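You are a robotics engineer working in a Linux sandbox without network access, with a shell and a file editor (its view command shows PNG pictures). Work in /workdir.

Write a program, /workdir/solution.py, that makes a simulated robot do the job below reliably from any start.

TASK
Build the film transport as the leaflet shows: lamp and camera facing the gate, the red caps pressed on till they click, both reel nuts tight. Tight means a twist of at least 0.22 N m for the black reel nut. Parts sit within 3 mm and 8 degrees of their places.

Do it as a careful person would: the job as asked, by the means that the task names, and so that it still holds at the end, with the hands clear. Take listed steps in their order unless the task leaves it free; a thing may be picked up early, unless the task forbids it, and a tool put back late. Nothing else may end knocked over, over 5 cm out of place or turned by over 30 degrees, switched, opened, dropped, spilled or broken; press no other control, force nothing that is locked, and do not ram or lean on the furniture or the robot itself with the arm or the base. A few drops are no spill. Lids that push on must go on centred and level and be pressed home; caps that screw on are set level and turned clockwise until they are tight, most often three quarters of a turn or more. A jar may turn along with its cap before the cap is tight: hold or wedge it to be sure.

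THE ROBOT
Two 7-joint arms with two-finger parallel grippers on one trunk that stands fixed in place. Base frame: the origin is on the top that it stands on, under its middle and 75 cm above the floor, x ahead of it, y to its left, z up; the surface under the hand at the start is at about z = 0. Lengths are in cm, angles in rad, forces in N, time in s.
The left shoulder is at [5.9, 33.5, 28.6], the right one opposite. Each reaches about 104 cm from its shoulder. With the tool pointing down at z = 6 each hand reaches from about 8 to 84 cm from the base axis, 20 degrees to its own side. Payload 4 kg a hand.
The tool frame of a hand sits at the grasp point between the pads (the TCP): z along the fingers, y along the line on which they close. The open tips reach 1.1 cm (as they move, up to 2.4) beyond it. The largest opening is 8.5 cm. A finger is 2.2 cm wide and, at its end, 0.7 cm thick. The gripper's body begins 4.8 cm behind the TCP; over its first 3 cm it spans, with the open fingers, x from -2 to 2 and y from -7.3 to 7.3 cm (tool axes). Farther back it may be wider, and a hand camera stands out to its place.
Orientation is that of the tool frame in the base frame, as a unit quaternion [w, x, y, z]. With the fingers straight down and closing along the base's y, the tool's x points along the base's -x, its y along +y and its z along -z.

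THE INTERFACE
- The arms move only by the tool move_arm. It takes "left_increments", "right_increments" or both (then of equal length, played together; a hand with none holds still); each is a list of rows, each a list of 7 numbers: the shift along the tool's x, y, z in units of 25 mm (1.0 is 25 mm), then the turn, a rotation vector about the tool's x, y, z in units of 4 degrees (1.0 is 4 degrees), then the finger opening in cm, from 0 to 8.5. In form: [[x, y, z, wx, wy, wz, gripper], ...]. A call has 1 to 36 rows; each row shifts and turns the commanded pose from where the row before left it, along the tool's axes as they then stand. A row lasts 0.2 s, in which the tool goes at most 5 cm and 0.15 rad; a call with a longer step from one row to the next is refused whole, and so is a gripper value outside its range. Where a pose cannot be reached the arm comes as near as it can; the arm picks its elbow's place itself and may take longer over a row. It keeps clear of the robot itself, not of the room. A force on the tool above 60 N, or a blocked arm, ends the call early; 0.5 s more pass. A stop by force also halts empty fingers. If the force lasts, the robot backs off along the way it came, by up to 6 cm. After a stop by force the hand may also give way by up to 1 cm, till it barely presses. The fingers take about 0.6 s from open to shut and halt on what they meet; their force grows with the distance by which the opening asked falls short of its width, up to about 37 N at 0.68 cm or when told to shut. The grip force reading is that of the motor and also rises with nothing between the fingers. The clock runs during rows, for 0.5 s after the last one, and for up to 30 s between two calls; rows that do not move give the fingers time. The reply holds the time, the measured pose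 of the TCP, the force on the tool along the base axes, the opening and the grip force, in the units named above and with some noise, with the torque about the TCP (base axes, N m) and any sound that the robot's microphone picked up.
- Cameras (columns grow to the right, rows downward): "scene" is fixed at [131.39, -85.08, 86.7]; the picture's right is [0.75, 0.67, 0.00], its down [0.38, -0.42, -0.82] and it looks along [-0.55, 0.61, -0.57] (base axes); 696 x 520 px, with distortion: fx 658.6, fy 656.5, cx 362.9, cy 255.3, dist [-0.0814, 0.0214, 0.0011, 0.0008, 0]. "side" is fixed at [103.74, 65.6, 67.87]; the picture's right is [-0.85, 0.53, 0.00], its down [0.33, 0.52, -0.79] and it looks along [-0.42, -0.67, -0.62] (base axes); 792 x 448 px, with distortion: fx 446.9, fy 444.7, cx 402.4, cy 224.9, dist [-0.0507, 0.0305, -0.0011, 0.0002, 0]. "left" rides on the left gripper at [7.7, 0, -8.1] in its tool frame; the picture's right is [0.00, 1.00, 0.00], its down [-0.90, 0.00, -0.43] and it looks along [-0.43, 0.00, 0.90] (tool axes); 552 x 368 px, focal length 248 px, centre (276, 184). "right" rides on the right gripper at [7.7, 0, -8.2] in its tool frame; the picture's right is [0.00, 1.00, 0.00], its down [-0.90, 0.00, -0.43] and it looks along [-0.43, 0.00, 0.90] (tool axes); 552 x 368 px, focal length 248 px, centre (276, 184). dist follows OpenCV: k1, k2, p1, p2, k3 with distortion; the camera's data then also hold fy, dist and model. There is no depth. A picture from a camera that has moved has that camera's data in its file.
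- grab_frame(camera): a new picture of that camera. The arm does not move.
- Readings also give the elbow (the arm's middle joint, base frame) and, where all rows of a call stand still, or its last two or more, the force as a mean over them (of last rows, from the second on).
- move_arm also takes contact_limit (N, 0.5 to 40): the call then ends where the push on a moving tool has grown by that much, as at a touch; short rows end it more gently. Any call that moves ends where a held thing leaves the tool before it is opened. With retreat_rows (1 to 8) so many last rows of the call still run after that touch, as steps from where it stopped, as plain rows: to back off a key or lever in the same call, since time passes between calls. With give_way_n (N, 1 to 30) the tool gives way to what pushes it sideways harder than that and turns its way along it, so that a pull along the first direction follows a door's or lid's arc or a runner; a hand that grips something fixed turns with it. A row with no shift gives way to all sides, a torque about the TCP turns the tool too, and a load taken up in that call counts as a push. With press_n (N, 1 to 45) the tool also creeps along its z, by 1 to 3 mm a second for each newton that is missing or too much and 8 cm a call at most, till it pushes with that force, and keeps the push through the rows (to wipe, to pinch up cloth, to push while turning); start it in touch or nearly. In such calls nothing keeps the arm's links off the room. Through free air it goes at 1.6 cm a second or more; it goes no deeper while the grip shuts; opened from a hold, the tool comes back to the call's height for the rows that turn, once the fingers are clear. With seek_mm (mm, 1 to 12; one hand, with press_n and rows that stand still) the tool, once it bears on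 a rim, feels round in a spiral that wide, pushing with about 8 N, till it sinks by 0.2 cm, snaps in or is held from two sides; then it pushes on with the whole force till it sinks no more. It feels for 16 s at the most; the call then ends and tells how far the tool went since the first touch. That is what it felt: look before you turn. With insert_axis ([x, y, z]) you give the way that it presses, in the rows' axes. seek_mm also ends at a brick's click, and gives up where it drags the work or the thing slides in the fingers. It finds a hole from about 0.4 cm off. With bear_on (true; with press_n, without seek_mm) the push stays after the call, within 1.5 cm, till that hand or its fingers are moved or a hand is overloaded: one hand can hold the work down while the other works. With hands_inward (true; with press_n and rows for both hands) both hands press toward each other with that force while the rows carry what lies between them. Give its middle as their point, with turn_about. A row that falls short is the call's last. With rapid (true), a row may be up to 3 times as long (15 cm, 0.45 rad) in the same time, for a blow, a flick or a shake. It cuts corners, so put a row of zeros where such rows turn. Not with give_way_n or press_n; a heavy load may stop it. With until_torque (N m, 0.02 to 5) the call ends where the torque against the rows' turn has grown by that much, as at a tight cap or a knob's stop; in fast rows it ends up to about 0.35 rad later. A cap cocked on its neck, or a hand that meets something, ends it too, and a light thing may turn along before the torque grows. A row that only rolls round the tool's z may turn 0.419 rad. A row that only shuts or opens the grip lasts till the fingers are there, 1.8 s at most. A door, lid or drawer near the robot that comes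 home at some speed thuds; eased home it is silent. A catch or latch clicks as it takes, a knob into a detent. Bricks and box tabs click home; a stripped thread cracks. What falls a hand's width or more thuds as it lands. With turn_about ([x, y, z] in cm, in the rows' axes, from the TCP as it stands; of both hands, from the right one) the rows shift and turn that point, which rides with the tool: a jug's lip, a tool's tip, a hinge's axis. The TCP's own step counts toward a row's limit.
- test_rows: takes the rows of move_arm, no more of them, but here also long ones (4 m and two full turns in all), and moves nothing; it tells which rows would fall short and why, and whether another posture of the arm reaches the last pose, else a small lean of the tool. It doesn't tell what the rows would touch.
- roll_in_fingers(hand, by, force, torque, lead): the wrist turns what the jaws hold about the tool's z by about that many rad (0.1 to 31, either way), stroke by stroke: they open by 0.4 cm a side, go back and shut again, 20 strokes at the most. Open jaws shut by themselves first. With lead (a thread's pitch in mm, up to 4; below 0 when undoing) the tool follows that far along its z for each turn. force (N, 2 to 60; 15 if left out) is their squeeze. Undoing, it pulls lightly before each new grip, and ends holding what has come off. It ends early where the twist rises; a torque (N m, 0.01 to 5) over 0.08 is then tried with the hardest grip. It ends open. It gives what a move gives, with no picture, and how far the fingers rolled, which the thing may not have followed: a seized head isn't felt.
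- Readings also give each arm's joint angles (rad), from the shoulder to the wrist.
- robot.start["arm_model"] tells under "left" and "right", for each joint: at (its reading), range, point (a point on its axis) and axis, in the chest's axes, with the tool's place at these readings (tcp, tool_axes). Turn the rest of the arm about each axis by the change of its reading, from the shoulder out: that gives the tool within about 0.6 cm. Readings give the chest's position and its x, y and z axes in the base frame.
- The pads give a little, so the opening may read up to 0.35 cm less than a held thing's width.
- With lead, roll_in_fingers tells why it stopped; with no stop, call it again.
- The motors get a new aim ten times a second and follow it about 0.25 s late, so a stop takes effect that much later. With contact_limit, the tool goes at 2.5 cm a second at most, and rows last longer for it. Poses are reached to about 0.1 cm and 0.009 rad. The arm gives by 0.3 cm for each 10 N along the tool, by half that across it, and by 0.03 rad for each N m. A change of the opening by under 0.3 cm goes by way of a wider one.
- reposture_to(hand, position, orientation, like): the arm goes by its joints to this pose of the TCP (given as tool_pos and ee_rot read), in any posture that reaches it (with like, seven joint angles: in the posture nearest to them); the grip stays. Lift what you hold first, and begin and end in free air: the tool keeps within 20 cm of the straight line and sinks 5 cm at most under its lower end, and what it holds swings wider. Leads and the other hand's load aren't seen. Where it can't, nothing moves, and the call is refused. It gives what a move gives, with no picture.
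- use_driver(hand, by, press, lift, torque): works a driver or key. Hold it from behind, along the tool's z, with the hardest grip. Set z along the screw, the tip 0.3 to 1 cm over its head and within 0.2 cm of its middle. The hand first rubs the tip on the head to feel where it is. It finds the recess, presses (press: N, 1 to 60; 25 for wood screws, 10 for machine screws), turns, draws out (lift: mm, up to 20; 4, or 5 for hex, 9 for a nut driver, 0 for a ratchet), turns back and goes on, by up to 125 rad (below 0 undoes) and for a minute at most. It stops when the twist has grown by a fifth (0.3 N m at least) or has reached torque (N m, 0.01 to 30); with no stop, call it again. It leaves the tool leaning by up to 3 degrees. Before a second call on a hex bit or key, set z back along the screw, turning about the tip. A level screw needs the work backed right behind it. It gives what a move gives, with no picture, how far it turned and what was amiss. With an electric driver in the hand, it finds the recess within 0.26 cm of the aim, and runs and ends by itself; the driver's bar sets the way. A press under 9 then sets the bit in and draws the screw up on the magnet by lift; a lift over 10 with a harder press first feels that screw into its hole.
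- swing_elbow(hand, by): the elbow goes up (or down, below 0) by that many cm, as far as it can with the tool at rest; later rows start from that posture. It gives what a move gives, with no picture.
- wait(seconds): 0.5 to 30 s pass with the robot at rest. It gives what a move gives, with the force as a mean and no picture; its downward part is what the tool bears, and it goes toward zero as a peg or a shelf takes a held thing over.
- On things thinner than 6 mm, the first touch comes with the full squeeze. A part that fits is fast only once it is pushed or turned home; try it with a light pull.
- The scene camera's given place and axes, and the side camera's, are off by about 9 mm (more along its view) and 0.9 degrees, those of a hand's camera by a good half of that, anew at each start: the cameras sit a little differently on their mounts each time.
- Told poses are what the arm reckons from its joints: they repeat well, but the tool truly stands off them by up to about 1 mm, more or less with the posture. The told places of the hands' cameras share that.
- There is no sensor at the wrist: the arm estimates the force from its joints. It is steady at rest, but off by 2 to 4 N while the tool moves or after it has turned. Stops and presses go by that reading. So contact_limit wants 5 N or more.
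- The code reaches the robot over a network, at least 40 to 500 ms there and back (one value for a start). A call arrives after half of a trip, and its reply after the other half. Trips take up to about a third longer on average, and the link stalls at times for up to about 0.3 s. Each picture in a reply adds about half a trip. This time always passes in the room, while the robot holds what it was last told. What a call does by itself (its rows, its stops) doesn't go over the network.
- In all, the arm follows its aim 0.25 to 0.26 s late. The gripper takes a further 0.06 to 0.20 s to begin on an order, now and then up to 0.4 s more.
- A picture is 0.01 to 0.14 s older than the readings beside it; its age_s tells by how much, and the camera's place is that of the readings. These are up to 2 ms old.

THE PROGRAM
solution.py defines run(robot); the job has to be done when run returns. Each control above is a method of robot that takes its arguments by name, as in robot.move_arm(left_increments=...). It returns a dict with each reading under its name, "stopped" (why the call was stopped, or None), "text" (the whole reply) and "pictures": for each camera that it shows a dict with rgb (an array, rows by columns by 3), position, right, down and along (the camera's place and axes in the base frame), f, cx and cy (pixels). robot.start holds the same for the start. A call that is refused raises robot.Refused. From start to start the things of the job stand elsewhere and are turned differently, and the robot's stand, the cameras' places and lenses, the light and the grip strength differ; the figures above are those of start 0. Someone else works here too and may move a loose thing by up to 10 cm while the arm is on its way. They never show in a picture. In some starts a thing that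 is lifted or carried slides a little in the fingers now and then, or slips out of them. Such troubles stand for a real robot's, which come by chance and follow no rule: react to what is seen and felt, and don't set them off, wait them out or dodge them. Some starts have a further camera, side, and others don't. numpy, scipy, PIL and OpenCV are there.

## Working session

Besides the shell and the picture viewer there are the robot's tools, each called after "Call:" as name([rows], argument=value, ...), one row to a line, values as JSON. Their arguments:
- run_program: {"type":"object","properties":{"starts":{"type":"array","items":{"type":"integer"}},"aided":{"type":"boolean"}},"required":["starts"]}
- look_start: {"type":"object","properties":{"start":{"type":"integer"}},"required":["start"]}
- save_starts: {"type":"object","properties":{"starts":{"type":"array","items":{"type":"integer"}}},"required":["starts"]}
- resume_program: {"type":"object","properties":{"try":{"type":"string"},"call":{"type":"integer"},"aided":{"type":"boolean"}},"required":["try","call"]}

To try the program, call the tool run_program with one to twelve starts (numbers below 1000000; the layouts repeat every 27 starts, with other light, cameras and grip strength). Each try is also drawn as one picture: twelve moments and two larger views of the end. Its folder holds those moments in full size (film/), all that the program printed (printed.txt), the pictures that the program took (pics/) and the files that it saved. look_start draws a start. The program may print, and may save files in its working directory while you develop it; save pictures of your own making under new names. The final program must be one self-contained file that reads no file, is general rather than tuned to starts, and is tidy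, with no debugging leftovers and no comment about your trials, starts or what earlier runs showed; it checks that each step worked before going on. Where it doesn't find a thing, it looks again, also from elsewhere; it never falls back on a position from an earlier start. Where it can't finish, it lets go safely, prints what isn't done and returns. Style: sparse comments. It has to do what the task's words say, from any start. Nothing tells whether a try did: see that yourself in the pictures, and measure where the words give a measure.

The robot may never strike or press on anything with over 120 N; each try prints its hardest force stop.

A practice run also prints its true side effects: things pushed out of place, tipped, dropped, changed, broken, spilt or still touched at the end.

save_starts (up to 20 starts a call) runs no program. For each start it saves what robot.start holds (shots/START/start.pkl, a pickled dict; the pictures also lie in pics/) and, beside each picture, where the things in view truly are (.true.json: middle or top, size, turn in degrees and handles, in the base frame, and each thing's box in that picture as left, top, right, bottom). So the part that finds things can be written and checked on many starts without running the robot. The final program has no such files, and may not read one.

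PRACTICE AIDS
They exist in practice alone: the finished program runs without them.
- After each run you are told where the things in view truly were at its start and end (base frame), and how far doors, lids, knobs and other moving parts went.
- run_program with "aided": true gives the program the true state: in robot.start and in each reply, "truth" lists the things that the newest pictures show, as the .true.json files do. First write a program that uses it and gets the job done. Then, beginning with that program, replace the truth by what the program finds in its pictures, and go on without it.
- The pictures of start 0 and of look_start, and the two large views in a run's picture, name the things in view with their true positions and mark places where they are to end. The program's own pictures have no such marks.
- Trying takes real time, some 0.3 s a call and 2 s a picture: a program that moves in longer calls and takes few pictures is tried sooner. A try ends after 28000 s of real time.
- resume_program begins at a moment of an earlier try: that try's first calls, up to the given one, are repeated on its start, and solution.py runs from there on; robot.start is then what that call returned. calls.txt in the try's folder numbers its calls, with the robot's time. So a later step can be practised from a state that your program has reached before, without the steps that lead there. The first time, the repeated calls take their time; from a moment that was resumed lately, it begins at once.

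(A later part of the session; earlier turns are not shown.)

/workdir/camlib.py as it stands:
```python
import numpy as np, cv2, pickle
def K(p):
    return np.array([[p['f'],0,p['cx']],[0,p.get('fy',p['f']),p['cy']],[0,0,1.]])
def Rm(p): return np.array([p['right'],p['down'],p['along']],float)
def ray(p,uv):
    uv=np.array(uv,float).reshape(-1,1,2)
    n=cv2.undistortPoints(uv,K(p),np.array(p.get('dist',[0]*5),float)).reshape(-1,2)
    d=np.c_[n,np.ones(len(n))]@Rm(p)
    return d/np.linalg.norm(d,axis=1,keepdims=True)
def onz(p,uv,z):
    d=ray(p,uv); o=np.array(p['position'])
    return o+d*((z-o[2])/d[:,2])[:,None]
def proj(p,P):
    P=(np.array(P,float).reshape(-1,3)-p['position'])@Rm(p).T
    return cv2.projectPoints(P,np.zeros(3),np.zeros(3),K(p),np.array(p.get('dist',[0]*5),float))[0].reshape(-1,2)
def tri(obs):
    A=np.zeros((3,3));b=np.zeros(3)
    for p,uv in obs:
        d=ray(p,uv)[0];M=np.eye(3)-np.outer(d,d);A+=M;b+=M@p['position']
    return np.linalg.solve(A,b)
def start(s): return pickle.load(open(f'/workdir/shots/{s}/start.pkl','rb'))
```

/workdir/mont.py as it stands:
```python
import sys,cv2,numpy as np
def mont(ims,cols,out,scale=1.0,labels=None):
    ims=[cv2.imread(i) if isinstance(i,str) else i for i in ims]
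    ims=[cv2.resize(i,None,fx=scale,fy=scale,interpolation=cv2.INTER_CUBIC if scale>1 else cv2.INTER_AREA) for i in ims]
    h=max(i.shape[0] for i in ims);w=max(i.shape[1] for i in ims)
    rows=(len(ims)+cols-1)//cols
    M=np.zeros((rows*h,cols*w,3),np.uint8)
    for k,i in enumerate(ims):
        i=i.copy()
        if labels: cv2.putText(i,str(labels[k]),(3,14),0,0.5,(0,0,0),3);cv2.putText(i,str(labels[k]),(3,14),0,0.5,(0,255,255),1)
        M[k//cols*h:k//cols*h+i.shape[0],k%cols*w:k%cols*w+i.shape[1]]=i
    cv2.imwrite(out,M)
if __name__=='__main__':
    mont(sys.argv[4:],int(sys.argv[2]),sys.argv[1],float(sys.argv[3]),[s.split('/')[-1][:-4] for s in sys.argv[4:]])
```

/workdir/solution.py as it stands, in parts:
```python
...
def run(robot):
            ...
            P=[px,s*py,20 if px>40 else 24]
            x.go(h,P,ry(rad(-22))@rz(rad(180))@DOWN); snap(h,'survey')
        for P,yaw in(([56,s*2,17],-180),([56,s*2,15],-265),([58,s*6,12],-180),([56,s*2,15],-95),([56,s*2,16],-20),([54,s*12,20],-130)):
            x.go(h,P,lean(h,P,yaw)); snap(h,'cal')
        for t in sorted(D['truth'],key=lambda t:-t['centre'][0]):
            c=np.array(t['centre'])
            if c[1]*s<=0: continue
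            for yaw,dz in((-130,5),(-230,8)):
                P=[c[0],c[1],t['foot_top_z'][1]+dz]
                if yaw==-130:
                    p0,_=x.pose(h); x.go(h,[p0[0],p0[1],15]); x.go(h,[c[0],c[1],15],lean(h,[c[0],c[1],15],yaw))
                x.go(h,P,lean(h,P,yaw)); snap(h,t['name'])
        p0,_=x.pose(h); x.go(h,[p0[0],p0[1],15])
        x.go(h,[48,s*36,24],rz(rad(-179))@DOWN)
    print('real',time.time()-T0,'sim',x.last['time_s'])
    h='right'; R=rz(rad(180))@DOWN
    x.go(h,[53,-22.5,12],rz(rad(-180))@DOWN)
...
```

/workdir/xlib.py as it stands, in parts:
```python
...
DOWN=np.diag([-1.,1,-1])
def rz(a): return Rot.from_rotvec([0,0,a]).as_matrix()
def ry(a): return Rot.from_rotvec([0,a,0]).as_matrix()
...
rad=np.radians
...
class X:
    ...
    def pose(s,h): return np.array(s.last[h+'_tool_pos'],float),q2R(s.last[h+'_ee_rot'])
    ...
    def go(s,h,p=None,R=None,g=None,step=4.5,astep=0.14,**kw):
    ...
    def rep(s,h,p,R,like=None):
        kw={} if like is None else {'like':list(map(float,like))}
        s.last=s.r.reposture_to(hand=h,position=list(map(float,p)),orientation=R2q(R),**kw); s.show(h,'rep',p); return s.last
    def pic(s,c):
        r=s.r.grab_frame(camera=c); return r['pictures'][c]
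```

Call:
run_program(starts=[2], aided=true)

```text
start 2: the program ran to its end; ended at 267 s after 219 calls; force stops 0; side effects: none; picture: runs/005_start2/film.png
truly, at the start (base frame, cm): reel platter middle [46.5, -24.8, 2.0], turned 90.0 degrees; yellow film core middle [58.1, 31.3, 1.9], turned 67.0 degrees; brass spacer middle [46.2, 23.0, 1.6], turned -132.0 degrees; white guide roller middle [66.0, -33.4, 1.0], turned -82.0 degrees; reel platter middle [41.5, 33.6, 2.0], turned -136.0 degrees; blue film core middle [36.9, -26.7, 1.9], turned 32.0 degrees; brass spacer middle [76.5, -2.3, 0.5], turned -147.0 degrees; white guide roller middle [62.1, 40.9, 1.0], turned -176.0 degrees; green cleaning roller middle [56.8, 22.2, 2.1], turned -143.0 degrees; film sprocket middle [70.7, -5.6, 2.1], turned 80.0 degrees; film gate middle [74.7, -22.4, 3.4], turned -166.0 degrees; pressure plate middle [63.2, 24.6, 1.6], turned 167.0 degrees; lamp house middle [55.2, -34.3, 2.3], turned 10.0 degrees; scanner camera middle [72.6, 35.3, 3.5], turned -107.0 degrees; black reel nut middle [71.5, -37.7, 0.7], turned -68.0 degrees; black reel nut middle [55.7, 40.8, 0.7], turned 83.0 degrees
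truly, at the end (base frame, cm): reel platter middle [46.5, -24.8, 2.0], turned 90.0 degrees; yellow film core middle [58.1, 31.3, 1.9], turned 67.0 degrees; brass spacer middle [46.2, 23.0, 1.6], turned -132.0 degrees; white guide roller middle [66.0, -33.4, 1.0], turned -82.0 degrees; reel platter middle [41.5, 33.6, 2.0], turned -136.0 degrees; blue film core middle [36.9, -26.7, 1.9], turned 32.0 degrees; brass spacer middle [76.5, -2.3, 0.5], turned -147.0 degrees; white guide roller middle [62.1, 40.9, 1.0], turned -176.0 degrees; green cleaning roller middle [56.8, 22.2, 2.1], turned -143.0 degrees; film sprocket middle [70.7, -5.6, 2.1], turned 80.0 degrees; film gate middle [74.7, -22.4, 3.4], turned -166.0 degrees; pressure plate middle [63.2, 24.6, 1.6], turned 167.0 degrees; lamp house middle [55.2, -34.3, 2.3], turned 10.0 degrees; scanner camera middle [72.6, 35.3, 3.5], turned -107.0 degrees; black reel nut middle [70.3, -47.0, 0.7], turned -69.0 degrees; black reel nut middle [55.7, 40.8, 0.7], turned 83.0 degrees
t aim None at [58.07, -3.05, 8.1] [0.003, 1.0, -0.004, -0.003] F [-0.2, 1.5, -0.2] T [-0.04, 0.04, 0.07] w 0.0 29.9 
[255.1] zero right aim None at [58.07, -3.05, 8.11] [0.003, 1.0, -0.004, -0.003] F [-0.4, 1.7, -0.2] T [-0.08, 0.0, 0.04] w 0.0 30.4 
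[255.8] zero right aim None at [58.07, -3.05, 8.12] [0.003, 1.0, -0.004, -0.003] F [-0.4, 1.4, -0.4] T [-0.01, 0.05, 0.04] w 0.0 30.2 
[256.6] +.25mm x right aim None at [58.07, -3.05, 8.11] [0.003, 1.0, -0.004, -0.003] F [0.0, 1.3, -0.1] T [-0.07, 0.09, 0.09] w 0.0 30.8 
[257.3] +.25mm x right aim None at [58.07, -3.05, 8.11] [0.003, 1.0, -0.004, -0.003] F [0.1, 1.2, -0.2] T [-0.03, 0.07, 0.06] w 0.0 30.6 
[258.1] +.25mm x right aim None at [58.07, -3.05, 8.12] [0.003, 1.0, -0.004, -0.003] F [0.2, 1.3, 0.2] T [-0.05, 0.07, 0.02] w 0.0 30.0 
[258.8] +.25mm x right aim None at [58.07, -3.05, 8.12] [0.003, 1.0, -0.004, -0.003] F [0.0, 1.0, 0.1] T [-0.01, 0.04, 0.03] w 0.0 30.9 
[259.6] +.25mm x right aim None at [58.07, -3.05, 8.11] [0.003, 1.0, -0.004, -0.003] F [-0.1, 1.1, 0.2] T [0.02, 0.03, 0.0] w 0.0 30.5 
[260.3] -.25mm x right aim None at [58.07, -3.05, 8.11] [0.003, 1.0, -0.004, -0.003] F [-0.3, 1.2, 0.3] T [0.0, -0.02, -0.03] w 0.0 30.7 
[261.1] -.25mm x right aim None at [58.07, -3.05, 8.11] [0.003, 1.0, -0.004, -0.003] F [-0.2, 1.3, 0.1] T [-0.02, -0.04, -0.06] w 0.0 30.3 
[261.9] -.25mm x right aim None at [58.07, -3.05, 8.11] [0.003, 1.0, -0.004, -0.003] F [-0.6, 1.4, -0.1] T [-0.03, -0.04, -0.09] w 0.0 30.9 
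[262.6] -.25mm x right aim None at [58.07, -3.05, 8.11] [0.003, 1.0, -0.004, -0.003] F [-0.6, 1.3, -0.2] T [0.01, -0.01, -0.08] w 0.0 30.8 
[263.4] -.25mm x right aim None at [58.07, -3.05, 8.11] [0.003, 1.0, -0.004, -0.003] F [-0.6, 1.2, -0.3] T [0.01, -0.02, -0.09] w 0.0 30.6 
[264.1] go right aim [58. -3.  9.] at [57.96, -3.03, 8.99] [-0.001, 1.0, 0.001, 0.001] F [0.0, 2.4, 0.4] T [-0.2, 0.13, -0.05] w 0.0 30.5 
[264.9] go right aim [58. -3.  9.] at [57.98, -3.0, 9.03] [-0.001, 1.0, 0.001, 0.001] F [0.2, 2.2, 0.5] T [-0.12, 0.12, -0.06] w 0.0 30.5 
[265.6] go right aim [58. -3.  9.] at [57.97, -3.01, 9.02] [-0.001, 1.0, 0.001, 0.001] F [0.2, 1.9, 0.6] T [-0.16, 0.17, -0.1] w 0.0 30.1 
[266.4] go right aim [58. -3.  9.] at [58.0, -3.0, 8.95] [0.003, 1.0, -0.004, -0.003] F [0.2, 1.3, 0.1] T [-0.08, 0.0, -0.13] w 0.0 31.0 
[267.1] go right aim [58. -3.  9.] at [58.03, -2.98, 9.07] [-0.001, 1.0, 0.001, 0.002] F [-0.2, 2.0, 0.4] T [-0.28, 0.04, -0.17] w 0.0 30.4 
real 436.4668745994568 sim 267.1
```

```bash
cd /workdir; python3 -c "import mujoco; print(mujoco.__version__)"; ls runs/005_start2; head -3 runs/005_start2/printed.txt | cut -c1-200; grep -c . runs/005_start2/printed.txt; grep -A62 "^real" runs/005_start2/printed.txt | head -52 | sed 's/ T \[[^]]*\]//; s/right aim//' | cut -c1-220
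```

```text
3.10.0
calls.txt
data.pkl
film
film.png
pics
printed.txt
solution.py
/workdir/runs/005_start2 22:40:28
[1.7] go left aim [50. 32. 33.] at [50.0, 32.04, 33.02] [-0.001, 0.0, 1.0, -0.001] F [0.8, -1.4, -0.5] T [-0.03, 0.0, 0.22] w 8.53 0.1 
[4.0] go left aim [50.   32.04 33.02] at [49.96, 31.97, 32.93] [0.0, 0.442, 0.897, 0.0] F [1.0, 0.2, -1.2] T [-0.2, 0.34, 0.13] w 8.53 0.0 
159
real 294.0200183391571 sim 203.0
[204.7] go  [ 53.  -22.5  12. ] at [53.0, -22.49, 11.93] [0.003, 1.0, 0.004, -0.004] F [-0.7, -2.5, 1.4] w 8.53 0.0 
[207.0] go  [58. -3. 10.] at [58.11, -3.15, 10.19] [0.001, 1.0, 0.0, 0.003] F [-0.3, -2.1, 1.4] w 8.53 0.1 
[208.5] go  [58.  -3.   6.5] at [58.03, -2.91, 6.38] [-0.003, 1.0, 0.0, 0.0] F [0.2, -1.8, 0.4] w 8.53 0.2 
[212.8] go  [58.  -3.   3.5] at [58.0, -2.95, 5.22] [0.0, 1.0, 0.0, 0.0] F [0.1, -0.4, 1.9] w 8.53 0.2 STOP:stopped in row 12 (right hand): the force on the tool changed by as much as was asked; the commanded pose now li
stopped in row 12 (right hand): the force on the tool changed by as much as was asked; the commanded pose now lies on the row's line, as far along as the tool got
[213.9] still  None at [58.0, -2.94, 5.22] [-0.001, 1.0, 0.0, 0.0] F [0.5, 0.2, 1.1] w 8.53 0.1 
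[215.3] +1mm  None at [58.0, -2.94, 5.21] [-0.001, 1.0, -0.001, 0.0] F [0.1, 0.1, 3.3] w 8.53 0.7 
[216.6] +1mm  None at [58.0, -2.93, 5.21] [-0.001, 1.0, -0.001, 0.0] F [-0.9, -0.4, 5.3] w 8.53 0.7 
[217.4] go  [58.  -3.   6.5] at [57.95, -3.13, 6.23] [0.001, 1.0, -0.001, -0.001] F [0.7, -1.0, -0.6] w 8.53 0.1 
[218.6] go  [58.  -3.   6.5] at [58.09, -2.93, 6.53] [0.001, 1.0, -0.001, -0.001] F [1.1, 0.0, 0.5] w 6.04 0.1 
[222.0] go  [58.  -3.   3.5] at [58.1, -2.94, 6.01] [0.0, 1.0, -0.001, -0.001] F [-1.1, -1.5, 0.3] w 6.0 0.1 STOP:stopped in row 8 (right hand): the force on the tool changed by as much as was asked; the commanded pose n
stopped in row 8 (right hand): the force on the tool changed by as much as was asked; the commanded pose now lies on the row's line, as far along as the tool got
[223.1] still  None at [58.11, -2.92, 6.01] [0.0, 1.0, -0.001, -0.001] F [-0.8, -1.3, -0.2] w 6.04 0.1 
[224.5] +1mm  None at [58.11, -2.92, 6.0] [0.0, 1.0, 0.0, 0.0] F [-1.4, -1.5, 2.1] w 6.04 0.4 
[225.8] +1mm  None at [58.11, -2.91, 6.0] [0.0, 1.0, 0.0, 0.0] F [-1.6, -1.7, 4.0] w 6.04 0.3 
[226.6] go  [58.  -3.   6.5] at [57.94, -3.05, 6.31] [0.0, 1.0, -0.001, -0.001] F [0.3, -0.8, -0.2] w 6.04 0.0 
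[227.8] go  [58.  -3.   6.5] at [58.02, -2.98, 6.51] [0.0, 1.0, -0.001, 0.0] F [-0.7, 0.3, 0.3] w 4.04 0.0 
[230.6] go  [58.  -3.   3.5] at [58.0, -2.96, 6.38] [0.0, 1.0, -0.001, -0.001] F [0.1, 0.9, 0.4] w 4.04 0.1 STOP:stopped in row 5 (right hand): the force on the tool changed by as much as was asked; the commanded pose no
stopped in row 5 (right hand): the force on the tool changed by as much as was asked; the commanded pose now lies on the row's line, as far along as the tool got
[231.8] still  None at [58.01, -2.95, 6.38] [0.0, 1.0, -0.001, -0.001] F [0.6, 1.0, 0.3] w 4.04 0.1 
[233.1] +1mm  None at [58.01, -2.95, 6.38] [0.0, 1.0, -0.001, 0.0] F [0.1, 1.1, 2.6] w 4.04 0.1 
[234.5] +1mm  None at [58.01, -2.95, 6.37] [0.0, 1.0, -0.001, 0.0] F [-0.4, 0.5, 4.1] w 4.04 0.0 
[235.3] go  [58.  -3.   6.5] at [57.98, -2.97, 6.38] [-0.001, 1.0, 0.004, 0.001] F [0.4, 2.3, 2.3] w 4.04 0.1 
[236.6] go  [58.  -3.   6.5] at [58.04, -3.07, 6.56] [-0.001, 1.0, -0.002, 0.001] F [-1.1, 0.5, 4.6] w 1.96 0.1 
[239.3] go  [58.  -3.   3.5] at [57.96, -3.09, 6.55] [-0.001, 1.0, -0.002, -0.001] F [-0.8, -1.4, 1.5] w 1.96 0.3 STOP:stopped in row 5 (right hand): the force on the tool changed by as much as was asked; the commanded p
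stopped in row 5 (right hand): the force on the tool changed by as much as was asked; the commanded pose now lies on the row's line, as far along as the tool got
[240.5] still  None at [58.04, -3.08, 6.54] [-0.001, 1.0, -0.002, 0.0] F [0.5, -1.3, -0.5] w 1.96 0.3 
[241.9] +1mm  None at [58.05, -3.07, 6.53] [-0.001, 1.0, -0.002, 0.001] F [0.9, -1.1, 1.4] w 1.96 0.4 
[243.2] +1mm  None at [58.05, -3.07, 6.53] [-0.001, 1.0, -0.002, 0.001] F [-0.1, -1.8, 3.1] w 1.96 0.3 
[244.0] go  [58.  -3.   6.5] at [58.04, -3.0, 6.54] [0.002, 1.0, 0.001, -0.001] F [0.5, -2.3, 2.9] w 1.96 0.0 
[245.2] go  [58.  -3.   6.5] at [58.0, -2.93, 6.53] [-0.001, 1.0, 0.001, 0.002] F [0.7, -1.4, 4.1] w 0.0 28.2 
[247.9] go  [58.  -3.   3.5] at [57.95, -2.95, 6.52] [0.0, 1.0, 0.001, 0.001] F [-0.1, 0.6, 1.6] w 0.0 27.7 STOP:stopped in row 4 (right hand): the force on the tool changed by as much as was asked; the commanded pose no
stopped in row 4 (right hand): the force on the tool changed by as much as was asked; the commanded pose now lies on the row's line, as far along as the tool got
[249.1] still  None at [57.95, -2.96, 6.52] [-0.001, 1.0, 0.001, 0.001] F [-0.2, 0.7, 0.5] w 0.0 28.0 
[250.4] +1mm  None at [57.95, -2.96, 6.52] [-0.001, 1.0, 0.001, 0.001] F [-0.5, 0.1, 2.4] w 0.0 27.8 
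[251.8] +1mm  None at [57.95, -2.96, 6.52] [-0.001, 1.0, 0.001, 0.001] F [-1.2, -0.1, 4.1] w 0.0 28.2 
[252.6] go  [58.  -3.   6.5] at [57.95, -2.95, 6.52] [-0.001, 1.0, 0.001, 0.001] F [-1.2, -0.2, 4.1] w 0.0 28.0 
[253.5] go  [58. -3.  9.] at [58.1, -3.04, 8.15] [0.003, 1.0, -0.004, -0.002] F [0.3, 1.3, 1.0] w 0.0 30.5 STOP:stopped in row 1 (right hand): the held thing left the tool; the commanded pose is now the measured one
[254.3] zero  None at [58.07, -3.05, 8.1] [0.003, 1.0, -0.004, -0.003] F [-0.2, 1.5, -0.2] w 0.0 29.9 
[255.1] zero  None at [58.07, -3.05, 8.11] [0.003, 1.0, -0.004, -0.003] F [-0.4, 1.7, -0.2] w 0.0 30.4 
[255.8] zero  None at [58.07, -3.05, 8.12] [0.003, 1.0, -0.004, -0.003] F [-0.4, 1.4, -0.4] w 0.0 30.2 
[256.6] +.25mm x  None at [58.07, -3.05, 8.11] [0.003, 1.0, -0.004, -0.003] F [0.0, 1.3, -0.1] w 0.0 30.8 
[257.3] +.25mm x  None at [58.07, -3.05, 8.11] [0.003, 1.0, -0.004, -0.003] F [0.1, 1.2, -0.2] w 0.0 30.6 
[258.1] +.25mm x  None at [58.07, -3.05, 8.12] [0.003, 1.0, -0.004, -0.003] F [0.2, 1.3, 0.2] w 0.0 30.0 
[258.8] +.25mm x  None at [58.07, -3.05, 8.12] [0.003, 1.0, -0.004, -0.003] F [0.0, 1.0, 0.1] w 0.0 30.9 
[259.6] +.25mm x  None at [58.07, -3.05, 8.11] [0.003, 1.0, -0.004, -0.003] F [-0.1, 1.1, 0.2] w 0.0 30.5 
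[260.3] -.25mm x  None at [58.07, -3.05, 8.11] [0.003, 1.0, -0.004, -0.003] F [-0.3, 1.2, 0.3] w 0.0 30.7 
[261.1] -.25mm x  None at [58.07, -3.05, 8.11] [0.003, 1.0, -0.004, -0.003] F [-0.2, 1.3, 0.1] w 0.0 30.3 
[261.9] -.25mm x  None at [58.07, -3.05, 8.11] [0.003, 1.0, -0.004, -0.003] F [-0.6, 1.4, -0.1] w 0.0 30.9 
[262.6] -.25mm x  None at [58.07, -3.05, 8.11] [0.003, 1.0, -0.004, -0.003] F [-0.6, 1.3, -0.2] w 0.0 30.8 
[263.4] -.25mm x  None at [58.07, -3.05, 8.11] [0.003, 1.0, -0.004, -0.003] F [-0.6, 1.2, -0.3] w 0.0 30.6 
```

```bash
cd /workdir && python3 - <<'EOF'
import pickle
from mont import mont
D=pickle.load(open('runs/005_start2/data.pkl','rb'))
L=[(h,t,p) for h,t,p,_ in D['pics'] if t in('survey',) or t.startswith('grip')]
mont([p['rgb'][...,::-1] for h,t,p in L],4,'v/a.png',0.87,[h+t for h,t,p in L])
from camlib import *
ims=[]
T=sorted(D['truth'],key=lambda t:(t['centre'][1]>0,-t['centre'][0]))
L=[(h,t,p) for h,t,p,_ in D['pics'] if t not in('survey','cal') and not t.startswith('grip')]
for i,(h,t,p) in enumerate(L):
    c=T[i//2]['centre']; u,v=proj(p,c)[0]; r=max(T[i//2]['size'])*0.75*248/np.linalg.norm(c-p['position'])+4
    im=cv2.getRectSubPix(np.ascontiguousarray(p['rgb'][...,::-1]),(int(2*r),int(2*r)),(u,v))
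    ims.append(cv2.resize(im,(240,240),interpolation=cv2.INTER_CUBIC))
mont(ims,8,'v/b.png')
EOF
```

```text
(no output)
```

View /workdir/v/a.png

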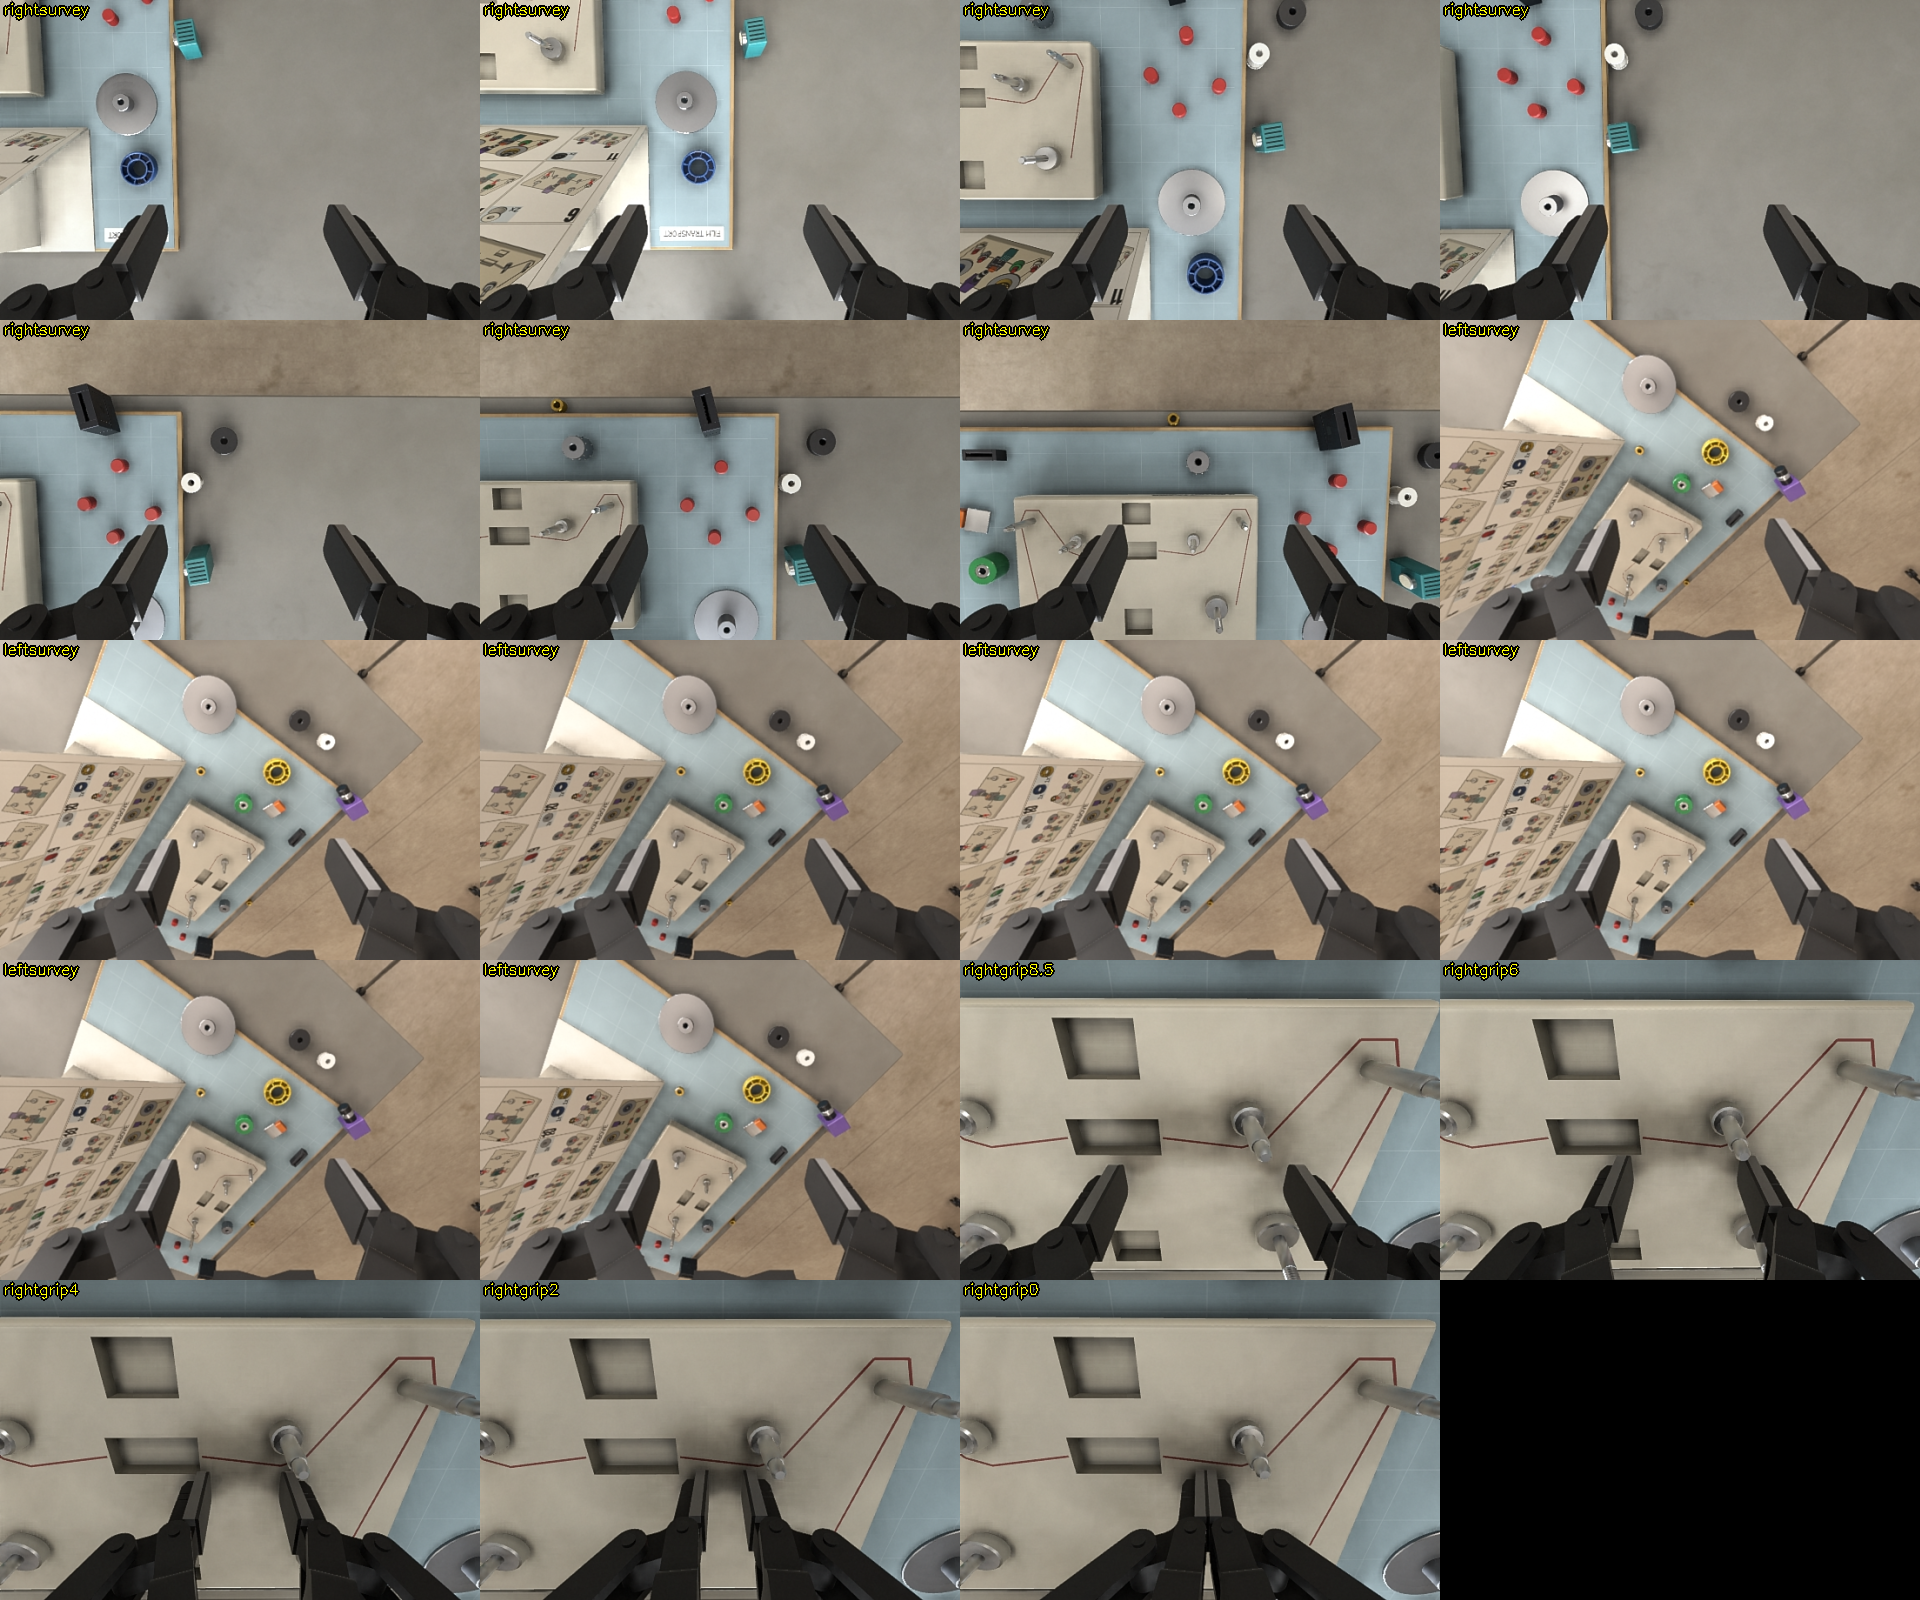

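View /workdir/v/b.png

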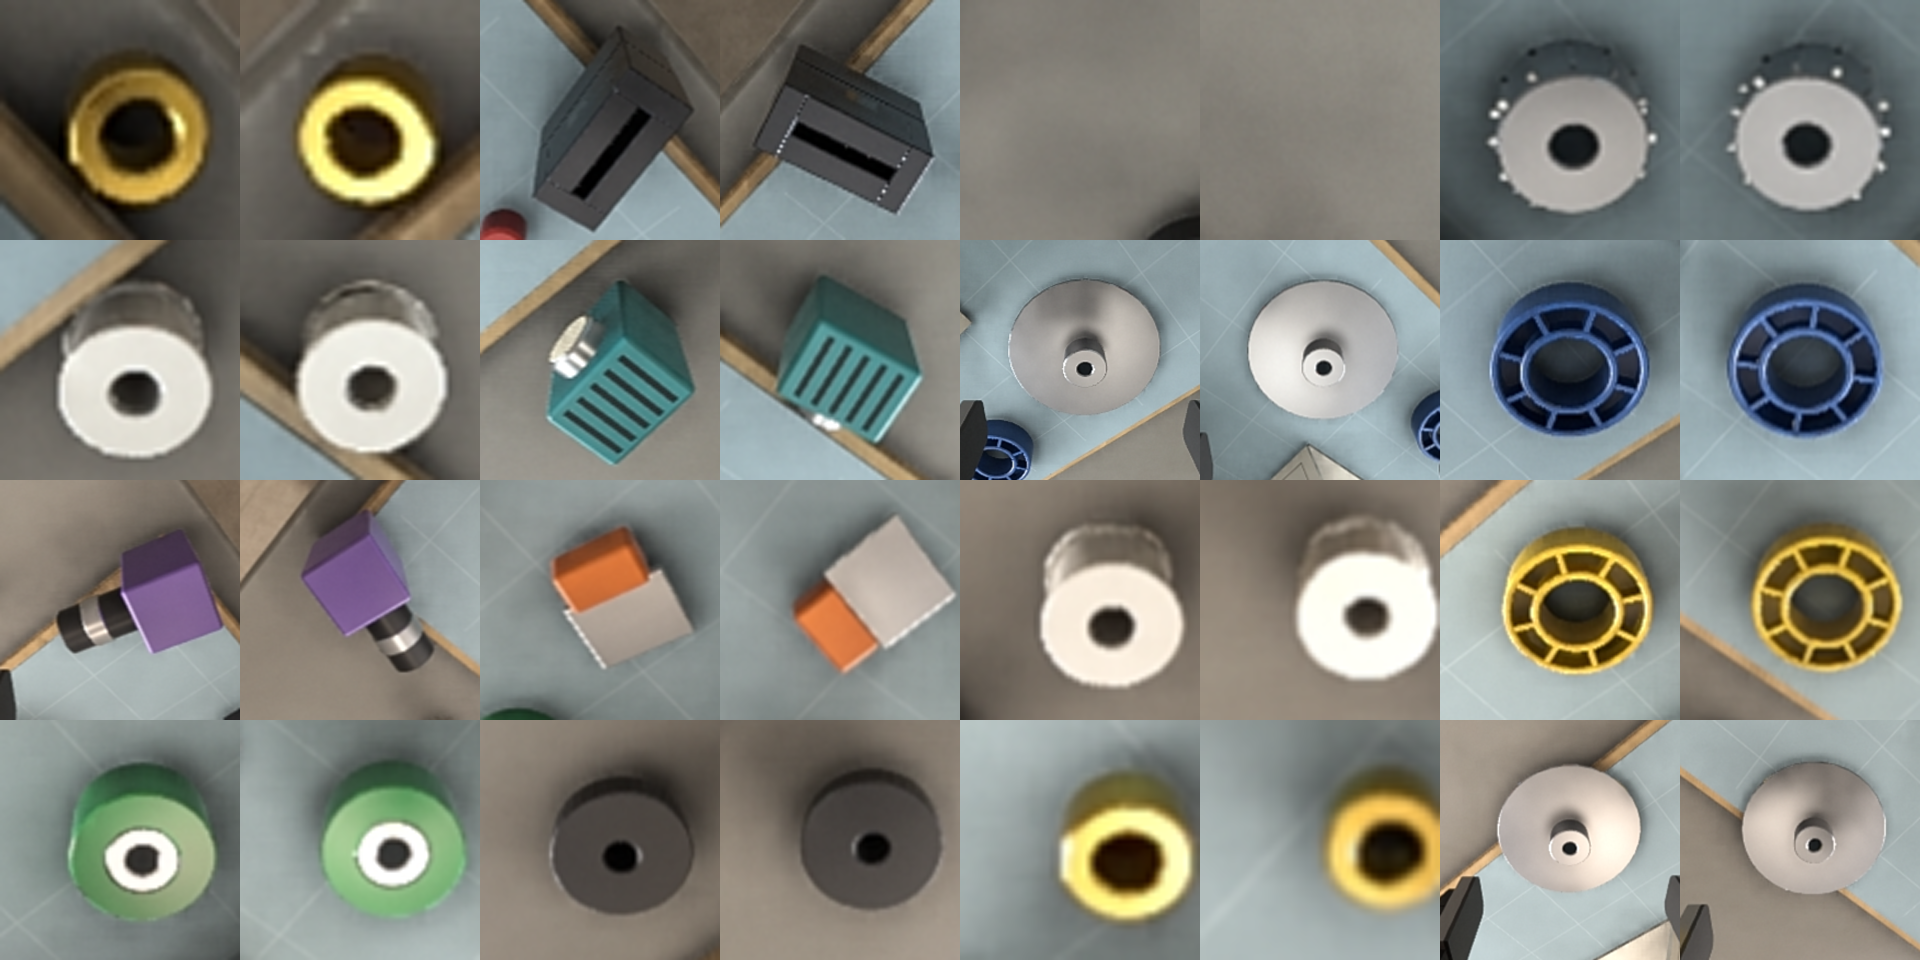

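```bash
cd /workdir && python3 - <<'EOF'
from camlib import *
from scipy.spatial.transform import Rotation as Rot
np.set_printoptions(precision=3,suppress=True,linewidth=200)
for s in range(0,40,2):
    d=start(s); print(s,d['left_joint angles'],d['right_joint angles'],d['chest position'])
def fk(m,q):
    P=np.array(m['point']);A=np.array(m['axis']);A/=np.linalg.norm(A,axis=1)[:,None]
    R=np.eye(3);t=np.zeros(3);pts=[];ax=[]
    for i in range(7):
        pts.append(R@P[i]+t);ax.append(R@A[i])
        Ri=Rot.from_rotvec(A[i]*(q[i]-m['at'][i])).as_matrix()
        t=t+R@(P[i]-Ri@P[i]);R=R@Ri
    return np.array(pts),np.array(ax),R@m['tcp']+t,R@np.array(m['tool_axes']).T
for s in (0,2):
  for h in ('left','right'):
    p,a,t,R=fk(start(s)['arm_model'][h],np.zeros(7))
    print(h,np.c_[p,a],t,R,sep='\n')
EOF
```

```text
0 [-0.113, 0.374, -0.759, 1.632, 0.269, 1.243, 2.443] [-0.396, 0.328, -1.059, 1.503, 0.284, 1.475, 2.471] [-0.02, 0.0, 28.56]
2 [0.028, 0.394, -0.667, 1.531, 0.25, 1.302, 2.419] [-0.37, 0.494, -0.948, 1.464, 0.401, 1.388, 2.55] [0.0, 0.01, 28.58]
4 [0.445, 0.23, -0.321, 1.421, 0.072, 1.499, 2.375] [2.112, -0.717, 1.382, 1.719, 0.705, 1.581, 2.36] [-0.01, 0.01, 28.57]
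6 [0.168, 0.393, -0.517, 1.471, 0.197, 1.33, 2.443] [-0.635, 0.34, -1.307, 1.525, 0.328, 1.525, 2.473] [0.01, -0.0, 28.59]
8 [0.012, 0.325, -0.579, 1.588, 0.183, 1.283, 2.524] [-0.045, 0.344, -0.665, 1.593, 0.218, 1.281, 2.487] [0.0, -0.01, 28.58]
10 [-0.056, 0.314, -0.649, 1.567, 0.194, 1.325, 2.525] [-0.824, 0.593, -1.51, 1.539, 0.595, 1.562, 2.464] [-0.01, 0.02, 28.59]
12 [0.325, 0.398, -0.351, 1.389, 0.136, 1.377, 2.466] [-0.559, 0.581, -1.215, 1.55, 0.55, 1.396, 2.442] [-0.01, -0.01, 28.58]
14 [-0.274, 0.349, -0.918, 1.614, 0.283, 1.321, 2.454] [-0.716, 0.564, -1.4, 1.478, 0.555, 1.559, 2.48] [-0.0, -0.01, 28.6]
16 [-0.072, 0.284, -0.661, 1.459, 0.173, 1.457, 2.552] [-0.438, 0.579, -1.154, 1.44, 0.529, 1.459, 2.431] [-0.0, 0.0, 28.57]
18 [-0.232, 0.133, -0.592, 1.607, 0.075, 1.424, 2.777] [0.042, 0.391, -0.668, 1.475, 0.244, 1.36, 2.417] [-0.01, 0.01, 28.56]
20 [-0.047, 0.209, -0.513, 1.56, 0.105, 1.396, 2.665] [-0.363, 0.552, -0.984, 1.508, 0.466, 1.332, 2.478] [0.01, -0.01, 28.58]
22 [0.387, 0.422, -0.347, 1.147, 0.141, 1.595, 2.436] [0.483, 0.51, 0.969, 1.388, -0.415, 1.457, -2.67] [0.01, -0.01, 28.59]
24 [-0.051, 0.3, -0.674, 1.403, 0.185, 1.503, 2.527] [-0.522, 0.374, -1.26, 1.475, 0.354, 1.548, 2.419] [0.0, 0.01, 28.58]
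26 [-0.073, 0.25, -0.6, 1.527, 0.141, 1.41, 2.608] [-0.016, 0.379, -0.653, 1.63, 0.241, 1.216, 2.456] [-0.01, -0.0, 28.59]
28 [0.155, 0.372, -0.496, 1.496, 0.18, 1.319, 2.473] [-0.201, 0.286, -0.796, 1.501, 0.206, 1.44, 2.539] [-0.01, 0.01, 28.57]
30 [0.223, 0.431, -0.478, 1.497, 0.202, 1.264, 2.416] [-0.707, 0.529, -1.363, 1.442, 0.517, 1.578, 2.52] [-0.01, 0.01, 28.58]
32 [-0.049, 0.281, -0.635, 1.457, 0.166, 1.457, 2.557] [-0.497, 0.564, -1.115, 1.56, 0.515, 1.34, 2.464] [-0.0, -0.01, 28.58]
34 [0.304, 0.391, -0.377, 1.351, 0.141, 1.428, 2.466] [-0.597, 0.606, -1.372, 1.424, 0.592, 1.578, 2.412] [-0.01, 0.0, 28.57]
36 [0.166, 0.4, -0.524, 1.478, 0.202, 1.318, 2.435] [-0.639, 0.571, -1.309, 1.515, 0.552, 1.477, 2.461] [0.0, 0.02, 28.59]
38 [-0.473, 0.553, -1.18, 1.401, 0.508, 1.517, 2.466] [-0.574, 0.525, -1.239, 1.415, 0.496, 1.541, 2.508] [0.01, -0.0, 28.58]
left
[[  6.     33.    -12.83    0.      0.     -1.   ]
 [  6.     33.533  -0.      0.      1.      0.   ]
 [  6.002  34.172  21.046   0.     -0.      1.   ]
 [  5.999  33.534  42.079   0.      1.     -0.   ]
 [  5.995  32.895  62.922  -0.     -0.      1.   ]
 [  5.998  32.881  73.514  -0.      1.      0.   ]
 [  6.001  32.858  90.264  -0.     -0.      1.   ]]
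[  6.003  32.853 104.464]
[[-1.  0. -0.]
 [-0. -1. -0.]
 [-0. -0.  1.]]
right
[[  6.    -33.    -12.83    0.      0.      1.   ]
 [  5.999 -33.542   0.     -0.      1.      0.   ]
 [  6.005 -34.177  21.042  -0.     -0.     -1.   ]
 [  6.004 -33.533  42.082   0.      1.     -0.   ]
 [  6.008 -32.895  62.925  -0.     -0.     -1.   ]
 [  6.011 -32.88   73.515   0.      1.     -0.   ]
 [  6.009 -32.859  90.255  -0.     -0.     -1.   ]]
[  6.013 -32.86  104.465]
[[-1. -0.  0.]
 [ 0. -1.  0.]
 [ 0.  0.  1.]]
left
[[  6.     33.    -12.83    0.      0.     -1.   ]
 [  5.995  33.54    0.     -0.      1.      0.   ]
 [  6.001  34.173  21.044   0.     -0.      1.   ]
 [  5.999  33.539  42.084  -0.      1.      0.   ]
 [  6.005  32.895  62.931   0.      0.      1.   ]
 [  6.004  32.88   73.512  -0.      1.     -0.   ]
 [  5.998  32.865  90.262   0.     -0.      1.   ]]
[  5.993  32.867 104.462]
[[-1.  0.  0.]
 [-0. -1. -0.]
 [ 0. -0.  1.]]
right
[[  6.    -33.    -12.83    0.      0.      1.   ]
 [  6.004 -33.535   0.      0.      1.      0.   ]
 [  6.001 -34.169  21.04   -0.      0.     -1.   ]
 [  6.    -33.533  42.076  -0.      1.     -0.   ]
 [  6.004 -32.894  62.912  -0.     -0.     -1.   ]
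 [  6.    -32.879  73.511  -0.      1.      0.   ]
 [  6.004 -32.861  90.261  -0.     -0.     -1.   ]]
[  6.005 -32.857 104.461]
[[-1.  0.  0.]
 [-0. -1.  0.]
 [ 0.  0.  1.]]
```

```bash
cd /workdir && cat > e2.py <<'EOF'
SH={'left':np.array([5.9,33.5,28.6]),'right':np.array([5.9,-33.5,28.6])}
def lean(h,p,yaw,t0=0):
    p=np.array(p,float); d=p-SH[h]; d[2]=0; d/=np.linalg.norm(d); ax=np.cross(d,[0,0,1])
    for t in range(t0,60):
        R=Rot.from_rotvec(ax*rad(t)).as_matrix()@rz(rad(yaw))@DOWN
        if np.linalg.norm(p-30.9*R[:,2]-SH[h])<68.5: return R
def run(robot):
    x=X(robot); T0=time.time(); t00=time.strftime('%X'); x.show=lambda *a:None
    D={'truth':robot.start['truth'],'pics':[],'start':robot.start}
    def snap(h,tag):
        r=robot.grab_frame(camera=h); p=r['pictures'][h]; D['pics'].append((h,tag,p,dict({k:v for k,v in x.last.items() if k.startswith(h)},truth=r.get('truth')))); return p
    for h,s in(('left',1),('right',-1)):
        x.go(h,[50,s*34,34]); x.rep(h,[50,s*36,32],rz(rad(180))@DOWN,like=[0,.4,0,1.4,0,1.3,0]); print(x.last[h+'_joint angles'],x.last['time_s'])
    rng=np.random.default_rng(int(D['truth'][0]['centre'][0]*10))
    for h,s in(('right',-1),('left',1)):
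        for px,py in((37,41),(37,32),(50,23),(50,38),(61,38),(61,22),(63,6)):
            P=[px,s*py,20 if px>40 else 23]
            x.go(h,P,ry(rad(-22))@rz(rad(180))@DOWN); snap(h,'survey')
        for P,yaw in(([58,s*2,20],0),([56,s*2,17],-80),([56,s*2,17],70),([54,s*12,15],10)):
            x.go(h,P,lean(h,P,180+s*yaw)); snap(h,'cal')
        for t in sorted(D['truth'],key=lambda t:-t['centre'][0]):
            c=np.array(t['centre'])
            if c[1]*s<=0 or (t['tilt']==0 and rng.random()>0.2): continue
            for yaw,dz in((-215,10),(-145,5.5)):
                P=[c[0],c[1],t['foot_top_z'][1]+dz]
                if dz==10:
                    p0,_=x.pose(h); x.go(h,[p0[0],p0[1],15]); P[2]=14
                x.go(h,P,lean(h,P,yaw)); snap(h,t['name'])
        p0,_=x.pose(h); x.go(h,[p0[0],p0[1],15])
        if s<0: x.go(h,[48,s*36,24],rz(rad(-179))@DOWN)
    print(t00,'real',time.time()-T0,'sim',x.last['time_s'])
    pickle.dump(D,open('data.pkl','wb'))
EOF
cat xlib.py e2.py > solution.py
```

```text
(no output)
```

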